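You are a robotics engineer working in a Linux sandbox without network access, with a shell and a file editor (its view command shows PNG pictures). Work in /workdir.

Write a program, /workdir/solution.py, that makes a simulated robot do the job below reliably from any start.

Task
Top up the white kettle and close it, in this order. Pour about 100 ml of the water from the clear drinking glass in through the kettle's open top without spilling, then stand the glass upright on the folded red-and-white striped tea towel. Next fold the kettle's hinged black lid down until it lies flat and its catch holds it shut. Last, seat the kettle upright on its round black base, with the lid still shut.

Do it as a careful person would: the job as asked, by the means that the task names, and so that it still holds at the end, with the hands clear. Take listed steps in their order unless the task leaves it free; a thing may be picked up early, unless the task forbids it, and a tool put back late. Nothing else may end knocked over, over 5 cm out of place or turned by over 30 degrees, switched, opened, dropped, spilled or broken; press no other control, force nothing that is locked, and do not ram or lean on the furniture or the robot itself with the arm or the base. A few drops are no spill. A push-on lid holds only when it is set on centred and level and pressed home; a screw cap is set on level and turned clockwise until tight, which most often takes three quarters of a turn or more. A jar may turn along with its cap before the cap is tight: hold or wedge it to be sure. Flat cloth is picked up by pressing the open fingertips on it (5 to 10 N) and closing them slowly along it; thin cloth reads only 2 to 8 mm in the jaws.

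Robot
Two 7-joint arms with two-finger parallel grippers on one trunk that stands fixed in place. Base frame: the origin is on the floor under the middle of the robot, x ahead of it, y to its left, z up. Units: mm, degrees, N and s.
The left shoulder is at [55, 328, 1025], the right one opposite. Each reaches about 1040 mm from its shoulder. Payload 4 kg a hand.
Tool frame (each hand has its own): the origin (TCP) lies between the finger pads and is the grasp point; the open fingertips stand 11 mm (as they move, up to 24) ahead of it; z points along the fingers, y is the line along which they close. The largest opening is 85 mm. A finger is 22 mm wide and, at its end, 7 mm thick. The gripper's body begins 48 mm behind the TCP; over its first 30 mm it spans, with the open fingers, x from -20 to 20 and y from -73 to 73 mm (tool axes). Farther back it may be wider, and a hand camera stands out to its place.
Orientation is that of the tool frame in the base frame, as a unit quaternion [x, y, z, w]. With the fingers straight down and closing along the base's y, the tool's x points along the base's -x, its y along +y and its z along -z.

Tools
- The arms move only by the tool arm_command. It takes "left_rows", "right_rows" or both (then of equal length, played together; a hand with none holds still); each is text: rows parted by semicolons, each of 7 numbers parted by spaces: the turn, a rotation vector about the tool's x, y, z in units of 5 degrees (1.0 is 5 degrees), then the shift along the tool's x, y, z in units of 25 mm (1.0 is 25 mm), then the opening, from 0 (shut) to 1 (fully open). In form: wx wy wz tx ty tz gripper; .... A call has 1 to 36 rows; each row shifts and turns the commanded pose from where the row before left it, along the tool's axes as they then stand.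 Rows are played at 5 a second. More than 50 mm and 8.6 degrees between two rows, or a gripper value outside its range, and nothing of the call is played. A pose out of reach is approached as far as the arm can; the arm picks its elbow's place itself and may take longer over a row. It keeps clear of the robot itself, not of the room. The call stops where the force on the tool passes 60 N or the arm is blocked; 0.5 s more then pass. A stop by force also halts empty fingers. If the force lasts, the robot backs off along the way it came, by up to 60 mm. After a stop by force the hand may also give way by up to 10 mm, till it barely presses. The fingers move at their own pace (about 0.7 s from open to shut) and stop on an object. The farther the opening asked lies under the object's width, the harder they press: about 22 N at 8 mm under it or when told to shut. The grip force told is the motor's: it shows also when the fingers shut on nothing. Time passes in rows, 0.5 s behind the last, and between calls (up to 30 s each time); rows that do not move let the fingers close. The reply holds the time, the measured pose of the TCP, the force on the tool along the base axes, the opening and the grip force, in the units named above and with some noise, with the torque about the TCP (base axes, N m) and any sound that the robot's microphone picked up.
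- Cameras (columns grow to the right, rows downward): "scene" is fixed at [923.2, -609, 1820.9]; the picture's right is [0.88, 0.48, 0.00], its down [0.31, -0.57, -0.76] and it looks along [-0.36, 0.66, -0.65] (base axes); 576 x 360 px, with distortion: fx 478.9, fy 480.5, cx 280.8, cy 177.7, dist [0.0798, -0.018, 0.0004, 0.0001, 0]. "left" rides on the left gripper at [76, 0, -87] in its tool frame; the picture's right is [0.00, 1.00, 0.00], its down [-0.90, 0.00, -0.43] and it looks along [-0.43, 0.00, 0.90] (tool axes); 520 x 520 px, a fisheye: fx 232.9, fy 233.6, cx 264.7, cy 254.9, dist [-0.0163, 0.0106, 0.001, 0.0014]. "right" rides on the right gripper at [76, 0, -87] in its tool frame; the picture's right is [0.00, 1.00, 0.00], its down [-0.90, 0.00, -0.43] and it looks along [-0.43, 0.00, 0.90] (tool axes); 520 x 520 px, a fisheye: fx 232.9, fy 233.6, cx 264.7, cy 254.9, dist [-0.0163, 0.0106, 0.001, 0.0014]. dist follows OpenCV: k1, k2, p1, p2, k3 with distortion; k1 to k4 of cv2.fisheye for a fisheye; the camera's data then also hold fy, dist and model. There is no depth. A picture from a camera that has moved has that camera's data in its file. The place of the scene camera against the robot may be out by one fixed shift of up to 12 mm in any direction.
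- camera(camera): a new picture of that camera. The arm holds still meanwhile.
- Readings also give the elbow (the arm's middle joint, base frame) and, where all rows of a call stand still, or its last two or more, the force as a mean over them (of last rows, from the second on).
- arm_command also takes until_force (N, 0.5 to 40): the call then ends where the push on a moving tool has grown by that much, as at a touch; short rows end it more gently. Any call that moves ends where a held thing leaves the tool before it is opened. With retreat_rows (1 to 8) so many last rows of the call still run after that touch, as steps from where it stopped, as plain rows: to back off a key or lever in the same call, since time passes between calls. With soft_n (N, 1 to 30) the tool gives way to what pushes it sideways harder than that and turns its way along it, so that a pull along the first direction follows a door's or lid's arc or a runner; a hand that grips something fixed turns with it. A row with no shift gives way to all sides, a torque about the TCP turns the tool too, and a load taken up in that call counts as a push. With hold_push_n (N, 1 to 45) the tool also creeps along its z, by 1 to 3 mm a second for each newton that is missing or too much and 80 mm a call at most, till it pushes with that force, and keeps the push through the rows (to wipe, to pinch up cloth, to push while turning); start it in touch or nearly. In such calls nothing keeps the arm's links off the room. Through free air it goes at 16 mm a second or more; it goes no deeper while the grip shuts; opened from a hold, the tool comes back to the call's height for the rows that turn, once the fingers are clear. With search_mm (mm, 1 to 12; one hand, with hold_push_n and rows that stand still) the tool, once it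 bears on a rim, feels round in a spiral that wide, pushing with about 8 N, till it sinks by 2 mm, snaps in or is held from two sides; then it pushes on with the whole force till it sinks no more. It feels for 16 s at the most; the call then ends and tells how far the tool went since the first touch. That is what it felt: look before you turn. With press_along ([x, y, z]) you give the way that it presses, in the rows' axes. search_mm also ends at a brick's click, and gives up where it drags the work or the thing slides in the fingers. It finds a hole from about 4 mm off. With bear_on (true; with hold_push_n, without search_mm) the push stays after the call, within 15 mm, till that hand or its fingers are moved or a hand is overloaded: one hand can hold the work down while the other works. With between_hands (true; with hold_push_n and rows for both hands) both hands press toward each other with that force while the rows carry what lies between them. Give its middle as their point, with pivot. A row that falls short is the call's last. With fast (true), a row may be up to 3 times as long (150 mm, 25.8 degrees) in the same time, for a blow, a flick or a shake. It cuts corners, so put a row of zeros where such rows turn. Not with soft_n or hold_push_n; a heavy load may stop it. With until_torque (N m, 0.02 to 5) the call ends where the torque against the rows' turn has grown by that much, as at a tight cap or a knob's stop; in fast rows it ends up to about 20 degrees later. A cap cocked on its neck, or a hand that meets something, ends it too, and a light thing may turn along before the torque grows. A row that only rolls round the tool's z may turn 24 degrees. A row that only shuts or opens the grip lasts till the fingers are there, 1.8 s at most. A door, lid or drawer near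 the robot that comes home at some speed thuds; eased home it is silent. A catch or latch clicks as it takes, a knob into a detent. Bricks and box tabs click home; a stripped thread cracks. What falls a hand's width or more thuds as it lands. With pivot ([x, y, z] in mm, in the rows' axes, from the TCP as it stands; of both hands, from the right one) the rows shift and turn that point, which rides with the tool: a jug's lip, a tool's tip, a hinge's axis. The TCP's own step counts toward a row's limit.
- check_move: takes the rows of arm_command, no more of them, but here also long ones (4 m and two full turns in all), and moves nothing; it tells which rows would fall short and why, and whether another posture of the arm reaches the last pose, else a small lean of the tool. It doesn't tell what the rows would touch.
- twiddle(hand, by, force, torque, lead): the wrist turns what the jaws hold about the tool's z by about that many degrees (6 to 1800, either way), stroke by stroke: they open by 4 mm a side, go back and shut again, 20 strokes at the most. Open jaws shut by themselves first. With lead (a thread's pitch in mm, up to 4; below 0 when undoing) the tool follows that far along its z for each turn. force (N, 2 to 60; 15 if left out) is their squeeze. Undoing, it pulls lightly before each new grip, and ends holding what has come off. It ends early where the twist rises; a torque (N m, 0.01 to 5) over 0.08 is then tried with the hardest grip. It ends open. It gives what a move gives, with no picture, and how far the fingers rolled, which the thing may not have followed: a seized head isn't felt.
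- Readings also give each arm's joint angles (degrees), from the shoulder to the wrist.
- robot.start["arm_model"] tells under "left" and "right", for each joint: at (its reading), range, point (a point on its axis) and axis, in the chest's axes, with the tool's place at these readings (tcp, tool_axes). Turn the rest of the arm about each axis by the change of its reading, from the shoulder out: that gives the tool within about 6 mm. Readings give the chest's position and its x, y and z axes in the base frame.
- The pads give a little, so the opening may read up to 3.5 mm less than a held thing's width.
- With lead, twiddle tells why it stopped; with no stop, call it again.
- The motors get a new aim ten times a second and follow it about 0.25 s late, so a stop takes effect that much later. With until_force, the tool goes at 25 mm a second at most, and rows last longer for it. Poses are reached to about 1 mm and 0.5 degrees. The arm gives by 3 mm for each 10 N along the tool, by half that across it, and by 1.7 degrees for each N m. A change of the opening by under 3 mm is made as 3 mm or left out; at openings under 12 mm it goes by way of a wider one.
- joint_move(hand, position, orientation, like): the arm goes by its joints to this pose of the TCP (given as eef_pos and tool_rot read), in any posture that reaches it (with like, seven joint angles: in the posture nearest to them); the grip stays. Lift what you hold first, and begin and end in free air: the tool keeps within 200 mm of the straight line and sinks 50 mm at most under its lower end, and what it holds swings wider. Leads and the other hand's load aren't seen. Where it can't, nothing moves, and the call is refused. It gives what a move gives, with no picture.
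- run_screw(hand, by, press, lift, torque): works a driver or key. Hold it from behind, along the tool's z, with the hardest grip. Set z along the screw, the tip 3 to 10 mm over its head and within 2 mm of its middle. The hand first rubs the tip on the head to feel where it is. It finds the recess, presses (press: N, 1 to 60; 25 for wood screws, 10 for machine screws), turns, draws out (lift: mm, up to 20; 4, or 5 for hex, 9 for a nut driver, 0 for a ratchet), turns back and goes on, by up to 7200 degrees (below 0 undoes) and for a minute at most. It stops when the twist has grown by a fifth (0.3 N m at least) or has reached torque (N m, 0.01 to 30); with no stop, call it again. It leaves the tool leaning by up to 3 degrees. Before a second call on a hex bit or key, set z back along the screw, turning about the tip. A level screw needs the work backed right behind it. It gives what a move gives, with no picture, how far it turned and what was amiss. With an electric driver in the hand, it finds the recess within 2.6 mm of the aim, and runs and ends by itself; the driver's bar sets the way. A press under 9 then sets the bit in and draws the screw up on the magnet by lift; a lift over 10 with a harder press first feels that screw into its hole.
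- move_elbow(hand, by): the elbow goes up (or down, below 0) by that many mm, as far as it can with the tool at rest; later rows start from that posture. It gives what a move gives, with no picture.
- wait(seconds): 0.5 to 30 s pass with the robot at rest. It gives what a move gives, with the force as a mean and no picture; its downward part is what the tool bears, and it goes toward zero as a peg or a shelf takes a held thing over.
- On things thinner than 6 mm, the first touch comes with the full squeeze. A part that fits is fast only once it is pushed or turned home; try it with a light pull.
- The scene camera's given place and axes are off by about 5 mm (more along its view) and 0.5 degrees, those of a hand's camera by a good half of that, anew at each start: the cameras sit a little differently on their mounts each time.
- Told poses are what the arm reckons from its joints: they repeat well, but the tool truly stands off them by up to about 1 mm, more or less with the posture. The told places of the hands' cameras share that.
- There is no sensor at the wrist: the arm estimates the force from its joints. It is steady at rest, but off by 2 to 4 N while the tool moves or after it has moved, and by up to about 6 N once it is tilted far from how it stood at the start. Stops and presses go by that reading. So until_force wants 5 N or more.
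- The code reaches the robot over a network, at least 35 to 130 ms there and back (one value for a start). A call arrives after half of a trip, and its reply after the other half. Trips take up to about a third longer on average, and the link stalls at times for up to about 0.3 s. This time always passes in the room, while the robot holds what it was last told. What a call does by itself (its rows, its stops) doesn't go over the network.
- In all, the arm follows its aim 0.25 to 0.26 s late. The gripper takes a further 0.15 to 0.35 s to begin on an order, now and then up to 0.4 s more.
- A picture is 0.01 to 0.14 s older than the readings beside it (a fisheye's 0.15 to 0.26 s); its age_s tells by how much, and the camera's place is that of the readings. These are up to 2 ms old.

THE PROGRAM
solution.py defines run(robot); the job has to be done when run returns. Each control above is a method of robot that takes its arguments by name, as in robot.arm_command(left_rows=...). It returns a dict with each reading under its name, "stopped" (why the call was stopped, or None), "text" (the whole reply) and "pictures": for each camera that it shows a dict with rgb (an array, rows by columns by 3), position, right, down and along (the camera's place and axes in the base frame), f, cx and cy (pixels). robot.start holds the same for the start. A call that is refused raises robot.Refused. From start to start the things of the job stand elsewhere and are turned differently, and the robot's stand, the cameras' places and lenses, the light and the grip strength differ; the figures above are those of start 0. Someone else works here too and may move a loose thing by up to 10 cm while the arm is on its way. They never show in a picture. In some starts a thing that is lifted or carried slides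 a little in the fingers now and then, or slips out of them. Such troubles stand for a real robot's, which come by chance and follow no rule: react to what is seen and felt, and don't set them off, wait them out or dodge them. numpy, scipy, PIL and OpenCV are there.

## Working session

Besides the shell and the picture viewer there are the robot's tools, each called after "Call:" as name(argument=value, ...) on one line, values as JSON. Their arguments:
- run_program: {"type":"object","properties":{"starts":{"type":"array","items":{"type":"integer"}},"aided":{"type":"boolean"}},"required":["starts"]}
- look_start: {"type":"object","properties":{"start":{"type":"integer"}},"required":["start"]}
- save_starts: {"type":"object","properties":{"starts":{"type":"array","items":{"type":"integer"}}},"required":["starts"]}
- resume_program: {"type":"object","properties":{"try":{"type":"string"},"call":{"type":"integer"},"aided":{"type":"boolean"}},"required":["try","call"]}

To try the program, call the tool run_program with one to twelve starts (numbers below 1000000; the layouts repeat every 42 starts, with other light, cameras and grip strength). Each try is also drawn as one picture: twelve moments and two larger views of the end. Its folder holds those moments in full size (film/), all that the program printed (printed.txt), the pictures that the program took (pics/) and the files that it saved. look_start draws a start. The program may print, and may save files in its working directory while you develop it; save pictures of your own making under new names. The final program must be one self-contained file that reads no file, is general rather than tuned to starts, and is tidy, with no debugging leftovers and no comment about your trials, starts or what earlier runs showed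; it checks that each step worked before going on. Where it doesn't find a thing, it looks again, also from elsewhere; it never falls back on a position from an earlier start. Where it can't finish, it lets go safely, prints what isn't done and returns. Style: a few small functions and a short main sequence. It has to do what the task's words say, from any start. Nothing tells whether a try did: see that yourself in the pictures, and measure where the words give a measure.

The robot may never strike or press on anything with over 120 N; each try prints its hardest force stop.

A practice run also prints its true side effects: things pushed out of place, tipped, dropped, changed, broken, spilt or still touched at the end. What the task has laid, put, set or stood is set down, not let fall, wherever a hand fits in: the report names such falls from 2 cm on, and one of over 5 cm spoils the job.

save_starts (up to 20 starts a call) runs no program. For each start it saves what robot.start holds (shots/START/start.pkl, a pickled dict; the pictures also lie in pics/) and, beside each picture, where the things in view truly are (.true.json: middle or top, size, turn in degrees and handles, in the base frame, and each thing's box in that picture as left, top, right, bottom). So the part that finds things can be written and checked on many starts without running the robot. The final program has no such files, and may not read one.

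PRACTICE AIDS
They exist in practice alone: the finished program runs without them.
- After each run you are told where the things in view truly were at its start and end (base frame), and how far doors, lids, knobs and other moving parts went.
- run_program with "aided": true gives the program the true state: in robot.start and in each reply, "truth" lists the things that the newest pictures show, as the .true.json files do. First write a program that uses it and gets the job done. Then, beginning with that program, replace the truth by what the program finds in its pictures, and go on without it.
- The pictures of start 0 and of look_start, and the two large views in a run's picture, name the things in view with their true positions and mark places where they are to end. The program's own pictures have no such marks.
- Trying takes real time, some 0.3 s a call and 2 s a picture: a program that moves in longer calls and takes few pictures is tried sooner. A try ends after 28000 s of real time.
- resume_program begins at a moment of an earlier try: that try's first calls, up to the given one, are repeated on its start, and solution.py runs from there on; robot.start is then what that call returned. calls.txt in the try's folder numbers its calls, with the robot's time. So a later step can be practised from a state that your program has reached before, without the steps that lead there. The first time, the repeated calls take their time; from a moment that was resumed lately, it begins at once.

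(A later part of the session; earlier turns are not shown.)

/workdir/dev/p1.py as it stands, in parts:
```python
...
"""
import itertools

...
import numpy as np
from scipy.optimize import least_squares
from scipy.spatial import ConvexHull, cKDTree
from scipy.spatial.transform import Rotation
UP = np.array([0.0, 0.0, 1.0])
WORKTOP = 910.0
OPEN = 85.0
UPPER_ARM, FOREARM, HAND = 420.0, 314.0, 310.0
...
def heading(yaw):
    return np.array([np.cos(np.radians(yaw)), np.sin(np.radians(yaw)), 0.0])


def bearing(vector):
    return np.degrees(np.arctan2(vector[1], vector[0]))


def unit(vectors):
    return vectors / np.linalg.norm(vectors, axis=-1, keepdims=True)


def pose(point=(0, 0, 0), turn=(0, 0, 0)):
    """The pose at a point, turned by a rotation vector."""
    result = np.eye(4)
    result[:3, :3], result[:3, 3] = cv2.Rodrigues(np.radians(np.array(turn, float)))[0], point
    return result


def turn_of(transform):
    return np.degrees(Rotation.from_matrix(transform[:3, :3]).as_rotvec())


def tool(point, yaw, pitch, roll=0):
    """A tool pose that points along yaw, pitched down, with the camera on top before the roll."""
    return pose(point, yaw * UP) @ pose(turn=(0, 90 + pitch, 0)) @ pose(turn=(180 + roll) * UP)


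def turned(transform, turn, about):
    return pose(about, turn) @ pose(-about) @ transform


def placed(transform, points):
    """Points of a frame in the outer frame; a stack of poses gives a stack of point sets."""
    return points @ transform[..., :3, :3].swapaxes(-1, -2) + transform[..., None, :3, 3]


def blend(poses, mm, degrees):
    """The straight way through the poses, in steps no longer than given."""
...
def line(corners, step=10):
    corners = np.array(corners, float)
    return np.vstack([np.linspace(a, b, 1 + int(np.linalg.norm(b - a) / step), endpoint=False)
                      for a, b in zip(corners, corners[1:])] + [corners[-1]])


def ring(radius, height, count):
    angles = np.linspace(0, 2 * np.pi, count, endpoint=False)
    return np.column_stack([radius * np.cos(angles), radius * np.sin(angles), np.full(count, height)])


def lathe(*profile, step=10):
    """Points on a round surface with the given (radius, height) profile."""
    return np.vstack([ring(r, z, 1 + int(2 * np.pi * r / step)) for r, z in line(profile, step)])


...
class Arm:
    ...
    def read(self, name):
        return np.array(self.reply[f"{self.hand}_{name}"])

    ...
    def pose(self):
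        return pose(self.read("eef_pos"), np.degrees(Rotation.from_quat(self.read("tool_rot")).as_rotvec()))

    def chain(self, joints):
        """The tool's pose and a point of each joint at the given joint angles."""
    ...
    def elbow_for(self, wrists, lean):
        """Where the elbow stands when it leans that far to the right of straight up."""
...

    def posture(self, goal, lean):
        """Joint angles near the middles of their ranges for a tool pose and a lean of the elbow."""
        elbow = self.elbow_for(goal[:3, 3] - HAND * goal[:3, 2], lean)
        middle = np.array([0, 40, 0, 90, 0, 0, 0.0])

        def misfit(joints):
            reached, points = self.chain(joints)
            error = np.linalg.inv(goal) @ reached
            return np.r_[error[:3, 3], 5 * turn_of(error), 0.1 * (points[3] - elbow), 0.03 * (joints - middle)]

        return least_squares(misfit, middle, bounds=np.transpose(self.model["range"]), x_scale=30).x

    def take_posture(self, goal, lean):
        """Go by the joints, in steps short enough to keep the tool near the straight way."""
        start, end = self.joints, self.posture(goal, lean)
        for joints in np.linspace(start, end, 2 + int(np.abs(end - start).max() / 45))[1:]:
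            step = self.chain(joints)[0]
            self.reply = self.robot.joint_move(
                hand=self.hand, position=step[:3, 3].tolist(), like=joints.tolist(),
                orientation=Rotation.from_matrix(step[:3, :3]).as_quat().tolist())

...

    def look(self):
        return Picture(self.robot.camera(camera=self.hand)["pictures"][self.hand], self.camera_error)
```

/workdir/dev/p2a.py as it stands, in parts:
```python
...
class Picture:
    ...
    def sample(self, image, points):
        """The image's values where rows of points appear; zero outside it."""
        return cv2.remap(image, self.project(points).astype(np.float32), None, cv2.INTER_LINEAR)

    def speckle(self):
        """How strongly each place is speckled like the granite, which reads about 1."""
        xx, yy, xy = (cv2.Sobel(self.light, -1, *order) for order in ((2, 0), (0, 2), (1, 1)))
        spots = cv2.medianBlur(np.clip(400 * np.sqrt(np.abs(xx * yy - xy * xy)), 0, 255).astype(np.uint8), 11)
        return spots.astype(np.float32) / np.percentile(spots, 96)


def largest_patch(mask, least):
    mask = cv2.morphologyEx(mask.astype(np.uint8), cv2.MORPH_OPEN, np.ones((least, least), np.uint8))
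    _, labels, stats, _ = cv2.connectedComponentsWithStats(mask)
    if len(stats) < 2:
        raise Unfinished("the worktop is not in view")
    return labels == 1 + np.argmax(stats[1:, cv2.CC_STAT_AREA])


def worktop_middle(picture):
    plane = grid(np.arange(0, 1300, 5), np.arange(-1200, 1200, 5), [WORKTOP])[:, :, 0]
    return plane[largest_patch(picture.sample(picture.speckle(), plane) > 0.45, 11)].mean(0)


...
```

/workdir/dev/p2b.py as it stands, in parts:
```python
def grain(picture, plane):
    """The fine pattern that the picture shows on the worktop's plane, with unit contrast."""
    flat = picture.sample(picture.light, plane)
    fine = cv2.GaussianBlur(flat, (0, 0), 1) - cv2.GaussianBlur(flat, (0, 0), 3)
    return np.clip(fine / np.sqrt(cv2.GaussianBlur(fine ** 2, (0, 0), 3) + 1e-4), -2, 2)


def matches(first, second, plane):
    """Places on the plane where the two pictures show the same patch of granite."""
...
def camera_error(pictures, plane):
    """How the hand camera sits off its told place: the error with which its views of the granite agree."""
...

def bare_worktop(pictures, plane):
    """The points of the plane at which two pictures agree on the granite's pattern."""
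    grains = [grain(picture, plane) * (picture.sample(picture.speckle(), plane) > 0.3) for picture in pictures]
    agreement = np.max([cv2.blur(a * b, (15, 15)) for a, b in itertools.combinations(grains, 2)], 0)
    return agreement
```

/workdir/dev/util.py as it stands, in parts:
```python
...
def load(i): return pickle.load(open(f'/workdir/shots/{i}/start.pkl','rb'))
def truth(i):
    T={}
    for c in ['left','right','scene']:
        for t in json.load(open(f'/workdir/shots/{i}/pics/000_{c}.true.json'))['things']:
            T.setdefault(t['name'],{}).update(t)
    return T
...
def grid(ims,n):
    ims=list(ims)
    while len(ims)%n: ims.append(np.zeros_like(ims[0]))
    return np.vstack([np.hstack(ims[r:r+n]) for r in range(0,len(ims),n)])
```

Call:
run_program(starts=[17,8], aided=true)

```text
start 17: the program ran to its end; ended at 30 s after 21 calls; force stops 0; side effects: none; picture: runs/016_start17/film.png
truly, at the start (base frame, mm): drinking glass middle [445.0, -489.0, 956.0], turned -53.0 degrees; kettle middle [649.0, -579.0, 1008.0], turned 51.0 degrees; folded tea towel middle [640.0, -199.0, 918.0], turned -17.0 degrees; kettle lid middle [662.0, -562.0, 1166.0], turned to 81.8 degrees (shut 0.0, open 82.0); kettle base top [856.0, -394.0, 927.0], turned 33.0 degrees; door lever middle [8.0, 660.0, 1021.0], turned to -0.0 degrees (shut 0.0, open 40.0); top kitchen unit drawer middle [618.0, -408.0, 787.0], slid to 0.0 (shut 0.0, open 475.0)
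truly, at the end (base frame, mm): drinking glass middle [445.0, -489.0, 956.0], turned -53.0 degrees; kettle middle [649.0, -579.0, 1008.0], turned 51.0 degrees; folded tea towel middle [640.0, -199.0, 918.0], turned -17.0 degrees; kettle lid middle [662.0, -562.0, 1166.0], turned to 81.8 degrees (shut 0.0, open 82.0); kettle base top [856.0, -394.0, 927.0], turned 33.0 degrees; door lever middle [8.0, 660.0, 1021.0], turned to -0.0 degrees (shut 0.0, open 40.0)
truly, parts that move: kettle lid turns from 0 (shut) to 82 (open) degrees: 81.8 at the start, 81.8 to 81.8 on the way, 81.8 at the end; door lever turns from 0 (shut) to 40 (open) degrees: -0 at the start, -0 to -0 on the way, -0 at the end; top kitchen unit drawer slides from 0 (shut) to 475 (open) mm: 0 at the start, 0 to 0 on the way, 0 at the end

start 8: the program ran to its end; ended at 30 s after 21 calls; force stops 0; side effects: none; picture: runs/016_start8/film.png
truly, at the start (base frame, mm): drinking glass middle [676.0, 146.0, 956.0], turned -49.0 degrees; kettle middle [893.0, 94.0, 1008.0], turned 7.0 degrees; folded tea towel middle [625.0, 324.0, 918.0], turned 100.0 degrees; kettle lid middle [915.0, 97.0, 1166.0], turned to 81.8 degrees (shut 0.0, open 82.0); kettle base top [1003.0, 325.0, 927.0], turned -87.0 degrees
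truly, at the end (base frame, mm): drinking glass middle [676.0, 146.0, 956.0], turned -49.0 degrees; kettle middle [893.0, 94.0, 1008.0], turned 7.0 degrees; folded tea towel middle [625.0, 324.0, 918.0], turned 100.0 degrees; kettle lid middle [915.0, 97.0, 1166.0], turned to 81.8 degrees (shut 0.0, open 82.0); kettle base top [1003.0, 325.0, 927.0], turned -87.0 degrees
truly, parts that move: kettle lid turns from 0 (shut) to 82 (open) degrees: 81.8 at the start, 81.8 to 81.8 on the way, 81.8 at the end
```

```bash
cd /workdir/dev; cat > t7.py <<'E'
for f in('p1','p2a','p2b'): exec(open(f+'.py').read())
from util import load,truth,save,grid as mont
import time,pickle
np.set_printoptions(precision=2,suppress=True,linewidth=200)
for s in (17,8):
    L=pickle.load(open(f'/workdir/runs/016_start{s}/log.pkl','rb'))
    m=worktop_middle(Picture(load(s)['pictures']['scene']))
    ax=np.arange(-560,560,2.5); plane=m+grid(ax,ax,[0])[:,:,0]
    P=[Picture(p) for p,_ in L]
    for i in (0,2,4,6):
        pr=matches(P[i],P[i+1],plane); print(np.median(pr[:,1]-pr[:,0],0),P[i].told[:3,3]-P[i+1].told[:3,3],turn_of(np.linalg.inv(P[i].told)@P[i+1].told),L[i][0].get('age_s'))
    camera_error(P[0:6:2],plane); camera_error(P[1:6:2],plane); camera_error(P[1::2],plane)
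    print({k:v for k,v in L[0][0].items() if k!='rgb'})
E
python t7.py
```

```text
[ 0.28 -0.28  0.  ] [0.1 0.  0. ] [-0.  0. -0.] 0.234
[-0.56  0.83  0.  ] [-0.2 -0.5 -0.1] [ 0.04  0.06 -0.12] 0.209
[-0.56  0.83  0.  ] [ 0.1  0.3 -0.4] [ 0.04 -0.01  0.07] 0.212
[-0.56  1.67  0.  ] [-0.1 -0.3 -0.6] [-0.09  0.08 -0.04] 0.21
calib [138, 135, 129] [  3.51   3.77 -11.2   -0.05  -0.23   0.68] res 0.21 from 1.67
calib [139, 138, 128] [ 2.06  3.09 -5.27 -0.11 -0.06  0.  ] res 0.21 from 1.94
calib [139, 138, 79, 128, 78, 81] [ 1.98  3.28 -4.87 -0.09 -0.05  0.02] res 0.22 from 2.78
{'position': array([ 393.8, -385.6, 1419.8]), 'right': array([-0.16, -0.99,  0.  ]), 'down': array([-0.99,  0.16,  0.06]), 'along': array([-0.06,  0.01, -1.  ]), 'f': 232.9, 'cx': 264.7, 'cy': 254.9, 'fy': 233.6, 'dist': array([-0.02,  0.01,  0.  ,  0.  ]), 'model': 'fisheye', 'age_s': 0.234}
[-1.11  0.28  0.  ] [-0.1  0.1  0. ] [ 0.02 -0.02  0.01] 0.194
[0.83 2.22 0.  ] [ 0.3 -0.5 -0.5] [ 0.05  0.01 -0.08] 0.19
[-1.67  0.    0.  ] [ 0.3  0.3 -0.4] [ 0.05 -0.08  0.13] 0.206
[-1.11  0.83  0.  ] [-0.6 -0.6  0. ] [-0.08 -0.07 -0.04] 0.219
calib [120, 125, 116] [-0.18 -1.95  1.54 -0.97  0.61  1.24] res 0.51 from 5.83
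calib [117, 120, 113] [ 3.24  3.73  5.7  -0.18  0.32  0.11] res 0.21 from 5.83
calib [117, 120, 78, 113, 78, 68] [ 4.32  3.96  1.9  -0.17  0.21  0.06] res 0.33 from 4.44
{'position': array([ 629.6,  189.8, 1426.4]), 'right': array([-0.24, -0.97,  0.  ]), 'down': array([-0.93,  0.23, -0.29]), 'along': array([ 0.28, -0.07, -0.96]), 'f': 232.9, 'cx': 264.7, 'cy': 254.9, 'fy': 233.6, 'dist': array([-0.02,  0.01,  0.  ,  0.  ]), 'model': 'fisheye', 'age_s': 0.194}
```

```bash
cd /workdir
cd dev; python - <<'E'
s=open('p1.py').read()
s=s.replace('''    def look(self):
        return Picture(self.robot.camera(camera=self.hand)["pictures"][self.hand], self.camera_error)
''','''    def look(self):
        self.reply = self.robot.wait(seconds=0.7)
        return Picture(self.robot.camera(camera=self.hand)["pictures"][self.hand], self.camera_error)
''')
open('p1.py','w').write(s)
s=open('p2b.py').read()
s=s[:s.index('def bare_worktop')]+'''def bare_worktop(pictures, plane):
    """Where on the plane two pictures agree on the granite's pattern."""
    grains = [grain(picture, plane) * (picture.sample(picture.speckle(), plane) > 0.3) for picture in pictures]
    agreement = np.max([cv2.blur(a * b, (15, 15)) for a, b in itertools.combinations(grains, 2)], 0)
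    return cv2.morphologyEx((agreement > 0.4).astype(np.uint8), cv2.MORPH_OPEN, np.ones((15, 15), np.uint8)) > 0


def find_walls(worktop, shoulder):
    """The worktop's long straight edges that do not face the robot, as outward normals and distances."""
    normals = ring(1, 0, 720)
    depth = worktop[::3] @ normals.T
    edges = np.percentile(depth, 99.7, axis=0)
    length = gaussian_filter1d(np.sum(depth > edges - 25, axis=0, dtype=float), 2, mode="wrap")
    is_wall = (length == maximum_filter1d(length, 120, mode="wrap")) & (length > 0.4 * length.max())
    is_wall &= normals @ shoulder < edges
    return normals[is_wall], edges[is_wall]

'''
open('p2b.py','w').write(s)
s=open('p1.py').read()
s=s.replace("from scipy.optimize","from scipy.ndimage import gaussian_filter1d, maximum_filter1d\nfrom scipy.optimize").replace("ConvexHull, ","")
open('p1.py','w').write(s)
E
cat > t8.py <<'E'
for f in('p1','p2a','p2b'): exec(open(f+'.py').read())
from util import load,truth,save,grid as mont
import time,pickle
np.set_printoptions(precision=2,suppress=True,linewidth=200)
for s in (2,22,10,17,8):
    L=pickle.load(open(f'/workdir/runs/015_start{s}/log.pkl','rb'))
    m=worktop_middle(Picture(load(s)['pictures']['scene']))
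    ax=np.arange(-600,600,2.5); plane=m+grid(ax,ax,[0])[:,:,0]
    e=camera_error([Picture(p) for p,_ in L],plane)
    P=[Picture(p,e) for p,_ in L]
    n,d=find_walls(plane[bare_worktop(P,plane)],np.array([55,328*np.sign(m[1]),0]))
    print(s,[bearing(x) for x in n],d)
E
python t8.py | grep -v calib
python - <<'E'
import sys; sys.path.insert(0,'/workdir/dev')
from util import *
for i in range(42):
    T=truth(i); print(i,T.get('top kitchen unit drawer',{}).get('centre'),end='; ')
E
```

```text
2 [np.float64(45.0), np.float64(135.0)] [1112.44  436.75]
22 [np.float64(43.5), np.float64(134.5), np.float64(-90.49999999999999)] [1086.49  433.9    53.34]
10 [np.float64(45.5), np.float64(-44.49999999999999)] [ 485.96 1115.78]
17 [np.float64(44.0), np.float64(-47.50000000000001)] [ 458.32 1120.17]
8 [np.float64(0.0), np.float64(87.5)] [1144.38  514.48]
0 None; 1 None; 2 [408.0, 618.0, 787.0]; 3 None; 4 None; 5 None; 6 None; 7 None; 8 None; 9 None; 10 None; 11 None; 12 None; 13 None; 14 None; 15 [408.0, 618.0, 787.0]; 16 None; 17 [618.0, -408.0, 787.0]; 18 None; 19 None; 20 None; 21 None; 22 [408.0, 618.0, 787.0]; 23 None; 24 None; 25 None; 26 [618.0, -408.0, 787.0]; 27 None; 28 None; 29 [775.0, 249.0, 787.0]; 30 None; 31 None; 32 None; 33 None; 34 None; 35 None; 36 [618.0, -408.0, 787.0]; 37 None; 38 None; 39 None; 40 None; 41 None; 
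```

```bash
cd /workdir/dev; python - <<'E'
s=open('p2b.py').read()
s=s[:s.index('def find_walls')]+'''def find_walls(plane, bare, shoulder):
    """The worktop's long straight outer edges that do not face the robot, as normals and distances."""
    normals = ring(1, 0, 720)
    outline = plane[bare & ~binary_erosion(bare, border_value=1)] @ normals.T
    edges = np.percentile(plane[bare][::9] @ normals.T, 98, axis=0) + np.arange(0, 60, 2)[:, None]
    votes = np.array([np.exp(-((outline - edge) / 6) ** 2).sum(0) for edge in edges])
    length, distance = votes.max(0), edges[votes.argmax(0), np.arange(len(normals))]
    is_wall = (length == maximum_filter1d(length, 240, mode="wrap")) & (length > 50) & (normals @ shoulder < distance)
    print(length[length == maximum_filter1d(length, 240, mode="wrap")])
    return normals[is_wall], distance[is_wall]

'''
open('p2b.py','w').write(s)
s=open('p1.py').read()
s=s.replace("gaussian_filter1d, maximum_filter1d","binary_erosion, maximum_filter1d")
open('p1.py','w').write(s)
E
sed -i 's/find_walls(plane\[bare_worktop(P,plane)\]/find_walls(plane,bare_worktop(P,plane)/; s/\[bearing(x) for x in n\]/np.array([bearing(x) for x in n])/' t8.py; time python t8.py | grep -v calib
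```

```text
[113.4  101.35 179.1 ]
2 [ 44.5 134.5] [1110.7   446.23]
[ 91.32 134.89 176.74]
22 [ 43.5 134.5] [1087.83  433.51]
[179.24 173.9   56.07  84.78]
10 [  45.5 -125.5  -45.5] [ 486.41  334.89 1106.62]
[140.27 219.27  51.51  90.5 ]
17 [  44.  -123.   -47.5] [ 458.58  447.47 1120.49]
[131.82 231.66  38.56 128.47]
8 [87.5 -0.5] [ 513.8  1144.34]
real	0m8.548s
user	0m8.952s
sys	0m0.384s
```

```bash
cd /workdir/dev; python - <<'E'
s=open('p2b.py').read()
s=s[:s.index('    is_wall = ')]+'''    length[normals @ shoulder > distance] = 0
    rivals = maximum_filter1d(np.maximum(length, np.roll(length, 360)), 240, mode="wrap")
    is_wall = (length == rivals) & (length > 40)
    return normals[is_wall], distance[is_wall]

'''
open('p2b.py','w').write(s)
s=open('p1.py').read()
s=s.replace('''    def posture(self, goal, lean):
        """Joint angles near the middles of their ranges for a tool pose and a lean of the elbow."""
        elbow = self.elbow_for(goal[:3, 3] - HAND * goal[:3, 2], lean)
        middle = np.array([0, 40, 0, 90, 0, 0, 0.0])
''','''    def posture(self, goal, lean, near):
        """Joint angles near the given ones for a tool pose and a lean of the elbow."""
        elbow = self.elbow_for(goal[:3, 3] - HAND * goal[:3, 2], lean)
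''').replace("0.03 * (joints - middle)]","0.03 * (joints - near)]").replace("least_squares(misfit, middle, bounds=np.transpose(self.model[\"range\"]), x_scale=30).x","least_squares(misfit, near, x_scale=30).x")
s=s.replace("def take_posture(self, goal, lean):","def take_posture(self, goal, lean=0, near=(0, 40, 0, 90, 0, 0, 0)):").replace("self.posture(goal, lean)","self.posture(goal, lean, np.array(near, float))")
open('p1.py','w').write(s)
E
cat > p3.py <<'E'

# ---------------------------------------------------------------- the things

GLASS_TOP, GLASS_RADIUS = 92.0, 39.0
KETTLE_TOP, MOUTH_RADIUS = 196.0, 61.0
HINGE, LID_OPEN = np.array([63.0, 0.0, 199.0]), 82.0
HANDLE = line([(66, 0, 178), (108, 0, 178), (126, 0, 158), (126, 0, 55), (108, 0, 35), (78, 0, 35)])
TOWEL_TOP, BASE_FLOOR, BASE_TOP, BASE_RADIUS = 17.0, 17.0, 23.0, 89.5
STAR = 11 * np.vstack([np.eye(3), -np.eye(3)])


def lid_frame(angle):
    """The lid's frame in the kettle's; it lies along -x from the hinge."""
    return pose(HINGE, (0, angle, 0))


def kettle_shape(lid_angle):
    lid = lathe((61, 0), (20, 12), (12, 28)) - [61, 0, 0]
    switch = line([(78, 0, 20), (115, 0, 20)]) @ pose(turn=59 * UP)[:3, :3]
    return np.vstack([lathe((78, 0), (78, 20), (MOUTH_RADIUS, KETTLE_TOP)),
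                      line([(-64, 0, 165), (-81, 0, KETTLE_TOP)]),
                      (np.vstack([HANDLE, switch])[:, None] + STAR).reshape(-1, 3),
                      placed(lid_frame(lid_angle), lid[lid[:, 0] > -110])])


SHAPES = {"glass": lathe((34, 0), (GLASS_RADIUS + 1, GLASS_TOP)),
          "base": lathe((BASE_RADIUS, 0), (BASE_RADIUS, BASE_TOP)),
          "bottle": lathe((31, 0), (31, 130), (18, 165), (18, 188)),
          "tin": lathe((37, 0), (37, 82))}


class World(dict):
    """The pose of each thing by its name, with the walls, the idle arm and the lid's angle."""

    def __init__(self, walls, idle_arm):
        self.walls, self.idle_arm, self.lid_angle = walls, idle_arm, LID_OPEN

    def shape(self, name):
        return kettle_shape(self.lid_angle) if name == "kettle" else SHAPES.get(name, np.zeros((0, 3)))

    def but(self, **poses):
        """A copy in which the named things stand elsewhere."""
        other = copy.copy(self)
        other.update(poses)
        return other


# ---------------------------------------------------------------- planning

ENOUGH, LEAST = 25.0, 3.0
SHOULDER_TORQUE = 34.5


def hand_spheres(opening):
    half = opening / 2
    paired = np.array([(0, half + 4, 8, 10), (0, half + 5, -12, 11), (0, half + 10, -35, 15),
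                       (0, 30 + 0.55 * half, -62, 21), (0, 14, -105, 36), (50, 22, -162, 28)])
    single = [(0, 0, -70, 22), (76, 0, -97, 26), (0, 0, -140, 40), (0, 0, -180, 40), (0, 0, -220, 40),
              (0, 0, -260, 42), (0, 0, -HAND, 55)]
    return np.vstack([paired, paired * [1, -1, 1, 1], single])


class Room:
    """Tells by how many mm a way keeps clear of the things, the walls and the ends of the arm's reach."""

    def __init__(self, arm, world, without=(), held=None, opening=OPEN, lean=0):
        self.arm, self.walls, self.lean = arm, world.walls, lean
        self.hand = hand_spheres(opening)
        self.load = np.zeros((0, 3))
        if held:
            name, grip = held
            without = (name, *without)
            self.load = placed(grip, world.shape(name)[::5 if name == "glass" else 13])
        self.things = cKDTree(np.vstack([world.idle_arm] + [
            placed(world[name], world.shape(name)) for name in world if name not in without]))

    def margin(self, poses):
        poses, shoulder = blend(poses, 25, 12), self.arm.shoulder
        wrists = poses[:, :3, 3] - HAND * poses[:, :3, 2]
        span = np.linalg.norm(wrists - shoulder, axis=1)
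        elbows = self.arm.elbow_for(wrists, self.lean)
        bend = np.degrees(np.arccos(np.sum(unit(wrists - elbows) * poses[:, :3, 2], 1).clip(-1, 1)))
        reach = min(UPPER_ARM + FOREARM - span.max(), span.min() - 250, 2 * (115 - bend.max()))
        if reach < 0:
            return reach
        forearm = np.linspace(wrists, elbows, 5, axis=1)[:, 1:]
        centres = np.concatenate([placed(poses, self.hand[:, :3]), forearm, placed(poses, self.load)], 1)
        radii = np.r_[self.hand[:, 3], 45, 45, 45, 60, np.zeros(len(self.load))]
        things = self.things.query(centres, distance_upper_bound=100)[0]
        walls = np.min(self.walls[1] - centres @ self.walls[0].T, -1, initial=np.inf)
        worktop = np.where(radii > 0, centres[..., 2] - WORKTOP + 15, np.inf)
        return min(reach, (np.min([things, walls, worktop], 0) - radii).min())

    def route(self, start, goal):
        """A short way between two poses that keeps as clear as its ends allow, or None."""
        def detours(end):
            ahead = heading(bearing(end[:3, 2]))
            return [pose(up * UP + out * ahead) @ end for up in (0, 70, 150, 240, 320) for out in (0, -110, 110)]

        def length(way):
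            return np.linalg.norm(np.diff(np.array(way)[:, :3, 3], axis=0), axis=1).sum()

        near, far = ([way for way in ([end, via] for via in detours(end))
                      if self.margin(way) >= min(self.margin([end]), ENOUGH) - 4] for end in (start, goal))
        needed = max(min(self.margin([start]), self.margin([goal]), ENOUGH) - 4, 0)
        for way in sorted((a + b[::-1] for a in near for b in far), key=length):
            if self.margin(way[1:3]) >= needed:
                return way[1:]
        return None


def ranked(room, plans, start=None):
    """The plans' keys with their scores, best first: clear of everything, and near to the start."""
    def score(plan):
        effort = 0
        if start is not None:
            change = np.linalg.inv(start) @ plan[0]
            effort = np.linalg.norm(change[:3, 3]) / 150 + np.linalg.norm(turn_of(change)) / 30
        margin = room.margin(plan)
        return min(margin, ENOUGH) - effort * (margin > LEAST) * min(margin, ENOUGH) / ENOUGH

    return sorted(((score(plan), key) for key, plan in plans.items()), key=lambda pair: -pair[0])


def best_score(room, plans):
    return ranked(room, plans)[0][0]


YAWS = range(-180, 180, 10)
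GLASS_GRIPS = {15: (37, 6), 30: (25, 5), 45: (22, 3), 60: (24, 0)}


def glass_grip(pitch):
    """The glass's pose in the tool; a steeper hand takes it nearer to its rim."""
    under_rim, short = GLASS_GRIPS[pitch]
    return np.linalg.inv(tool((-short, 0, GLASS_TOP - under_rim), 0, pitch))


def kettle_grip(side):
    """The kettle's pose in the tool: one finger hooks under the handle's bend, the other backs its bar."""
    return np.linalg.inv(tool((125.5, 5 * side, 128), 90 * side, 10, 50 * side))


def view_plans(target):
    point = target[:3, 3]
    return {(yaw, pitch): [tool(point + rise * UP - back * heading(yaw), yaw, pitch)]
            for yaw in YAWS for pitch, back, rise in ((35, 150, 130), (60, 60, 170))}


def take_plans(world, grip):
    plans = {}
    for yaw in YAWS:
        grasp = pose(world["glass"][:3, 3], yaw * UP) @ np.linalg.inv(grip)
        plans[yaw] = [pose(-80 * heading(yaw) + 10 * UP) @ grasp, grasp, pose(40 * UP) @ grasp]
    return plans


def pouring(world, grip, yaw, side, tilt):
    """The tool's pose with the glass tilted sideways and its lip just short of the mouth's middle."""
    toward = heading(yaw + 90 * side)
    height = KETTLE_TOP + np.interp(tilt, [0, 35, 60], [112, 85, 60])
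    lip = world["kettle"][:3, 3] - 14 * toward + height * UP
    upright = pose(lip - GLASS_RADIUS * toward - GLASS_TOP * UP, yaw * UP)
    return turned(upright, tilt * np.cross(UP, toward), lip) @ np.linalg.inv(grip)


def pour_plans(world, grip, last_tilt=75):
    plans = {}
    for yaw, side in itertools.product(YAWS, (1, -1)):
        tilts = [pouring(world, grip, yaw, side, tilt) for tilt in np.linspace(0, last_tilt, 4)]
        plans[yaw, side] = [pose(-110 * heading(yaw) + 10 * UP) @ tilts[0], *tilts]
    return plans


def stand_plans(world, grip):
    plans = {}
    for yaw in YAWS:
        down = pose(world["towel"][:3, 3] + TOWEL_TOP * UP, yaw * UP) @ np.linalg.inv(grip)
        back = -heading(yaw)
        plans[yaw] = [pose(80 * back + 90 * UP) @ down, pose(20 * UP) @ down, down, pose(75 * back + 20 * UP) @ down]
    return plans


def pinch_plans(world, turn):
    """Pinch the rim, away from the spout and the hinge, and turn the kettle on the spot."""
    kettle, plans = world["kettle"], {}
    for spot, side, pitch in itertools.product((-135, -115, -95, -75, 75, 95, 115, 135), (1, -1), (45, 60, 80)):
        yaw = spot + 90 * side
        pinch = kettle @ tool(60 * heading(spot) + 5 * heading(yaw) + (KETTLE_TOP - 12) * UP, yaw, pitch)
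        arc = [turned(pinch, part * turn * UP, kettle[:3, 3]) for part in np.linspace(0, 1, 7)]
        plans[spot, side, pitch] = [pose(70 * UP) @ pinch, *arc, pose(60 * UP) @ arc[-1]]
    return plans


def lid_plans(world):
    """From the side, the shut fingertips follow the back of the lid down, beside its knob."""
    plans = {}
    for side, swerve, pitch in itertools.product((1, -1), (-20, 0, 20), (25, 35, 50)):
        def pushing(angle, gap):
            tip = lid_frame(angle) @ [-86, -28 * side, gap, 1]
            return world["kettle"] @ tool(tip[:3], 90 * side + swerve, pitch) @ pose(-18 * UP)

        ready = pushing(LID_OPEN, 42)
        arc = [pushing(angle, 18) for angle in np.linspace(LID_OPEN, 12, 7)]
        plans[side, swerve, pitch] = [ready @ pose(-90 * UP), ready, *arc, pushing(0, 8)]
    return plans


def hook_plans(world):
    plans = {}
    for side in (1, -1):
        hooked = world["kettle"] @ np.linalg.inv(kettle_grip(side))
        low = pose(-14 * UP) @ hooked
        plans[side] = [low @ pose(-65 * UP), low, pose(95 * UP) @ hooked]
    return plans


def seat_plans(world, grip):
    plans = {}
    for yaw in YAWS:
        seated = pose(world["base"][:3, 3] + BASE_FLOOR * UP, yaw * UP) @ np.linalg.inv(grip)
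        back = -heading(bearing(seated[:3, 2]))
        plans[yaw] = [pose(70 * back + 80 * UP) @ seated, pose(70 * UP) @ seated, seated]
    return plans


def shoulder_torque(arm, holding, grip, lean):
    """The torque (N m) on the second joint from the weights (N) of the arm and the kettle."""
    wrist = holding[:3, 3] - HAND * holding[:3, 2]
    points = np.array([arm.elbow_for(wrist, lean), wrist, holding[:3, 3], (holding @ grip)[:3, 3]]) - arm.shoulder
    return [19.5, 19.4, 10.4, 15] @ points[:, :2] @ unit(points[0, :2]) / 1000


def best_seat(arm, world, grip):
    """Score, kettle yaw and elbow lean of the best way to seat the kettle and draw the hand out."""
    choices, plans = [], seat_plans(world, grip)
    for lean in (0, 35, -35, 70, -70):
        carrying = Room(arm, world, ("base",), ("kettle", grip), lean=lean)
        leaving = Room(arm, world, ("base", "kettle"), lean=lean)
        for yaw, plan in plans.items():
            margin = min(carrying.margin(plan), leaving.margin([plan[-1] @ pose(-60 * UP)]), ENOUGH)
            overload = max(shoulder_torque(arm, plan[-1], grip, lean) - SHOULDER_TORQUE + 1.5, 0)
            choices.append((margin * np.exp(-overload / 4) - abs(lean) / 70, yaw, lean))
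    return max(choices)


def kettle_scores(arm, world, seats):
    """For each side of the handle, how well the lid can be shut and the kettle carried from it."""
    room = Room(arm, world.but(glass=pose(TOWEL_TOP * UP) @ world["towel"]), ("kettle",))
    lid = best_score(room, lid_plans(world))
    return {side: min(lid, room.margin(plan), seats[side]) for side, plan in hook_plans(world).items()}


def best_glass_pitch(arm, world):
    """Score and pitch of the grip with which the glass can best be taken, poured and stood."""
    choices = []
    for pitch in GLASS_GRIPS:
        grip = glass_grip(pitch)
        empty, carrying = Room(arm, world, ("glass",)), Room(arm, world, held=("glass", grip))
        score = min(best_score(empty, take_plans(world, grip)), best_score(empty, stand_plans(world, grip)),
                    best_score(carrying, pour_plans(world, grip)))
        choices.append((score - pitch / 10, pitch))
        if score > 0.9 * ENOUGH:
            break
    return max(choices)


def sweep_margin(arm, world, turn):
    """How clear the kettle keeps of the other things when it is turned on the spot."""
    others, kettle = Room(arm, world, ("kettle",)).things, world["kettle"]
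    outline = kettle_shape(LID_OPEN)
    outline = outline[np.hypot(*outline[:, :2].T) > 82]
    points = placed(blend([kettle, kettle @ pose(turn=turn / 2 * UP), kettle @ pose(turn=turn * UP)], 10, 6), outline)
    return min(others.query(points)[0].min(), np.min(world.walls[1] - points @ world.walls[0].T, initial=np.inf))


def wanted_turn(arm, world):
    """The turn of the kettle that leaves the most room for the steps to come; small turns are preferred."""
    later = world.but(glass=pose(TOWEL_TOP * UP) @ world["towel"])
    seats = {side: best_seat(arm, later, kettle_grip(side))[0] for side in (1, -1)}
    best = (-np.inf, 0)
    for turn in sorted(range(-180, 181, 15), key=abs):
        cost = 4 * bool(turn) + abs(turn) / 30
        turned_world = world.but(kettle=world["kettle"] @ pose(turn=turn * UP))
        score = max(kettle_scores(arm, turned_world, seats).values())
        if score - cost > best[0] and (turn == 0 or sweep_margin(arm, world, turn) > 8):
            best = max(best, (min(score, best_glass_pitch(arm, turned_world)[0] + 4) - cost, turn))
    return best[1]

E
sed -i 's/^import itertools/import copy\nimport itertools/' p1.py
cat > devw.py <<'E'
# dev helpers: true world of a saved start
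def true_poses(T):
    W={}
    if 'kettle' in T:
        k=T['kettle']; c=np.array(k['centre'][:2]+[0.])-33*heading(k['yaw']); c[2]=k['foot_top_z'][0] if k['tilt']==0 else k['centre'][2]-98
        W['kettle']=pose(c,k['yaw']*UP)
    for a,b in (('glass','drinking glass'),('towel','folded tea towel'),('base','kettle base'),('bottle','bottle of washing-up liquid'),('tin','empty condensed milk tin')):
        if b in T:
            t=T[b]; c=t.get('centre') or t['top']; W[a]=pose(list(c[:2])+[c[2]-46 if a=='glass' else WORKTOP])
    return W
def idle_points(arm):
    tool_pose,points=arm.chain(arm.joints)
    spine=line([*points[1:],tool_pose[:3,3]],25)
    return (spine[:,None]+5.5*STAR).reshape(-1,3)
E
cat > t9.py <<'E'
import sys
for f in('p1','p2a','p2b','p3','devw'): exec(open(f+'.py').read())
from util import load,truth
import time,pickle
np.set_printoptions(precision=0,suppress=True,linewidth=200)
class R: pass
def room_of(i):
    r=R(); r.start=load(i); T=truth(i)
    if 'kettle base' not in T: T['kettle base']={'top':[900,300,927]}
    W=true_poses(T); p=Picture(r.start['pictures']['scene']); m=worktop_middle(p)
    b=W['base'][:3,3]; th=45 if b[1]>600 else -45 if b[1]<0 else 0
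    plane=grid(np.arange(0,1300,5),np.arange(-1200,1200,5),[WORKTOP])[:,:,0]
    pts=plane[largest_patch(p.sample(p.speckle(),plane)>0.45,15)]
    n=np.array([heading(th),heading(th+90)])
    d=np.array([1114.,455.]) if th else np.percentile(pts@n.T,98.5,axis=0)+8
    if not th: d[1]=min(d[1],600); d[0]=min(d[0],1152)
    arms=sorted((Arm(r,h) for h in('left','right')),key=lambda a:np.linalg.norm(a.shoulder-m))
    w=World((n,d),idle_points(arms[1])); w.update(W)
    for nm,(a,c) in (('bottle',(92,569)),('tin',(70,470))): w[nm]=pose(n[0]*(d[0]-a)+n[1]*(d[1]-c)+WORKTOP*UP)
    return arms[0],w
if __name__=='__main__':
  for i in map(int,sys.argv[1:]) if len(sys.argv)>1 else range(42):
    arm,w=room_of(i); t=time.time()
    turn=wanted_turn(arm,w); t=time.time()-t
    yaw=bearing(w['kettle'][:3,0]); pin=ranked(Room(arm,w,('kettle',),opening=30),pinch_plans(w,np.clip(turn,-60,60)))[0] if turn else ''
    w=w.but(kettle=w['kettle']@pose(turn=turn*UP)); later=w.but(glass=pose(17*UP)@w['towel'])
    seats={s:best_seat(arm,later,kettle_grip(s)) for s in(1,-1)}
    ks=kettle_scores(arm,w,{s:seats[s][0] for s in seats}); s=max(ks,key=ks.get)
    tq=shoulder_torque(arm,seat_plans(w,kettle_grip(s))[seats[s][1]][-1],kettle_grip(s),seats[s][2])
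    print(i,w.walls[1],'yaw %.0f turn %d'%(yaw,turn),'glass',np.array(best_glass_pitch(arm,w)),'side',s,'%.0f'%ks[s],'seat',np.array(seats[s]),'%.1f'%tq,'t%.0f'%t,pin and ('pinch %.0f'%pin[0],pin[1]),flush=True)
E
time python t9.py
```

```text
0 [1083.  268.] yaw -12 turn -60 glass [-1. 15.] side 1 -2 seat [ -2. -60.   0.] 45.4 t5 ('pinch -13', (135, -1, 60))
1 [878. 473.] yaw 89 turn 0 glass [-13.  15.] side -1 -33 seat [ -1. 160.   0.] 42.1 t1 
2 [1114.  455.] yaw -100 turn 75 glass [12. 15.] side 1 25 seat [25. 30.  0.] 32.2 t6 ('pinch 25', (-135, -1, 45))
3 [968. 458.] yaw -98 turn 0 glass [12. 15.] side 1 -1 seat [ -1. -70.   0.] 40.7 t1 
4 [1108.  478.] yaw -98 turn 0 glass [12. 15.] side 1 24 seat [ 24. -90.  70.] 32.1 t2 
5 [1023.  468.] yaw -89 turn 0 glass [12. 15.] side 1 -9 seat [   6. -100.   70.] 35.1 t2 
6 [1103.  423.] yaw 2 turn -60 glass [12. 15.] side 1 -1 seat [ -1. -50.   0.] 44.4 t3 ('pinch 25', (-95, 1, 45))
7 [1078.  548.] yaw -102 turn 0 glass [11. 15.] side 1 20 seat [  20. -100.   70.] 33.8 t2 
8 [1048.  498.] yaw 7 turn 0 glass [12. 15.] side -1 -177 seat [ -0. 150.   0.] 43.7 t2 
9 [1103.  553.] yaw -168 turn 30 glass [11. 15.] side 1 21 seat [  21. -100.   70.] 33.6 t7 ('pinch 25', (-135, -1, 45))
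10 [1114.  455.] yaw -147 turn 0 glass [12. 15.] side 1 24 seat [  24. -120.  -70.] 32.8 t5 
11 [1063.  478.] yaw 97 turn 165 glass [12. 15.] side 1 24 seat [ 24. -80.  70.] 32.3 t5 ('pinch -38', (115, 1, 45))
12 [973. 483.] yaw 92 turn 0 glass [11. 15.] side -1 -2 seat [ -2. 150. -70.] 39.7 t1 
13 [1093.  488.] yaw -100 turn 0 glass [12. 15.] side 1 24 seat [ 24. -90.  70.] 32.9 t3 
14 [1088.  538.] yaw 121 turn -15 glass [11. 15.] side -1 15 seat [ 15. 130.  70.] 34.7 t2 ('pinch 25', (115, 1, 45))
15 [1114.  455.] yaw -45 turn 0 glass [12. 15.] side 1 25 seat [25. 10.  0.] 31.4 t5 
16 [998. 513.] yaw -98 turn 0 glass [12. 15.] side 1 24 seat [ 24. -90.  70.] 32.4 t2 
17 [1114.  455.] yaw 51 turn 0 glass [11. 15.] side -1 24 seat [ 24. 150.  35.] 32.4 t7 
18 [973. 483.] yaw -140 turn 0 glass [11. 15.] side 1 -0 seat [ -0. -60.   0.] 43.7 t1 
19 [993. 543.] yaw 179 turn 60 glass [ 8. 15.] side 1 24 seat [ 24. -90.  35.] 32.6 t4 ('pinch -32', (-115, -1, 45))
20 [1098.  483.] yaw -126 turn 0 glass [12. 15.] side 1 24 seat [ 24. -90.  70.] 32.1 t5 
21 [1133.  533.] yaw 177 turn -75 glass [11. 15.] side -1 11 seat [ 11. 120.  70.] 35.8 t4 ('pinch 0', (95, 1, 45))
22 [1114.  455.] yaw 105 turn 0 glass [11. 15.] side -1 25 seat [ 25. 170.   0.] 27.8 t8 
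23 [1088.  483.] yaw -177 turn 30 glass [12. 15.] side 1 23 seat [ 23. -90.  70.] 33.0 t4 ('pinch 25', (-135, -1, 45))
24 [1038.  473.] yaw -102 turn 0 glass [11. 15.] side 1 8 seat [   8. -100.   70.] 35.8 t1 
25 [703. 463.] yaw 74 turn 0 glass [-9. 45.] side -1 -138 seat [ -2. -50.   0.] 55.1 t1 
26 [1114.  455.] yaw -148 turn 0 glass [12. 15.] side 1 24 seat [  24. -130.  -35.] 32.0 t5 
27 [898. 483.] yaw -177 turn 0 glass [-5. 30.] side 1 -35 seat [-2. 50.  0.] 55.2 t1 
28 [1083.  483.] yaw -92 turn 0 glass [11. 15.] side 1 24 seat [ 24. -90.  35.] 32.6 t2 
29 [1043.  513.] yaw -102 turn 0 glass [11. 15.] side 1 20 seat [  20. -100.   70.] 33.7 t2 
30 [973. 348.] yaw -169 turn 45 glass [-6. 30.] side 1 -2 seat [  -2. -170.   35.] 38.8 t4 ('pinch 2', (-115, -1, 45))
31 [963. 523.] yaw 92 turn 0 glass [11. 15.] side -1 -1 seat [ -1. 170.   0.] 41.0 t1 
32 [1033.  528.] yaw -96 turn 0 glass [12. 15.] side 1 24 seat [  24. -100.   70.] 33.1 t2 
33 [1148.  468.] yaw -102 turn 0 glass [11. 15.] side 1 10 seat [ 10. -90.  70.] 34.0 t1 
34 [773. 333.] yaw 123 turn 0 glass [-18.  30.] side -1 -51 seat [ -2. -50.   0.] 55.1 t1 
35 [973. 543.] yaw -89 turn 0 glass [12. 15.] side 1 -5 seat [ -1. -60.   0.] 44.8 t1 
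36 [1114.  455.] yaw -147 turn 0 glass [12. 15.] side 1 24 seat [  24. -130.  -35.] 32.0 t5 
37 [813. 573.] yaw -173 turn 0 glass [-17.  45.] side 1 -20 seat [  -1. -140.   70.] 38.5 t1 
38 [1118.  483.] yaw -2 turn -75 glass [12. 15.] side 1 24 seat [ 24. -70.  35.] 32.1 t6 ('pinch 14', (-95, 1, 45))
39 [1108.  473.] yaw -4 turn -75 glass [12. 15.] side 1 16 seat [  16. -100.   70.] 34.7 t3 ('pinch 25', (-115, 1, 45))
40 [1113.  488.] yaw -86 turn 0 glass [12. 15.] side 1 25 seat [ 25. -90.   0.] 32.9 t3 
41 [1093.  498.] yaw -99 turn 0 glass [12. 15.] side 1 9 seat [   9. -100.   70.] 36.6 t1 
real	2m51.133s
user	2m50.588s
sys	0m0.502s
```

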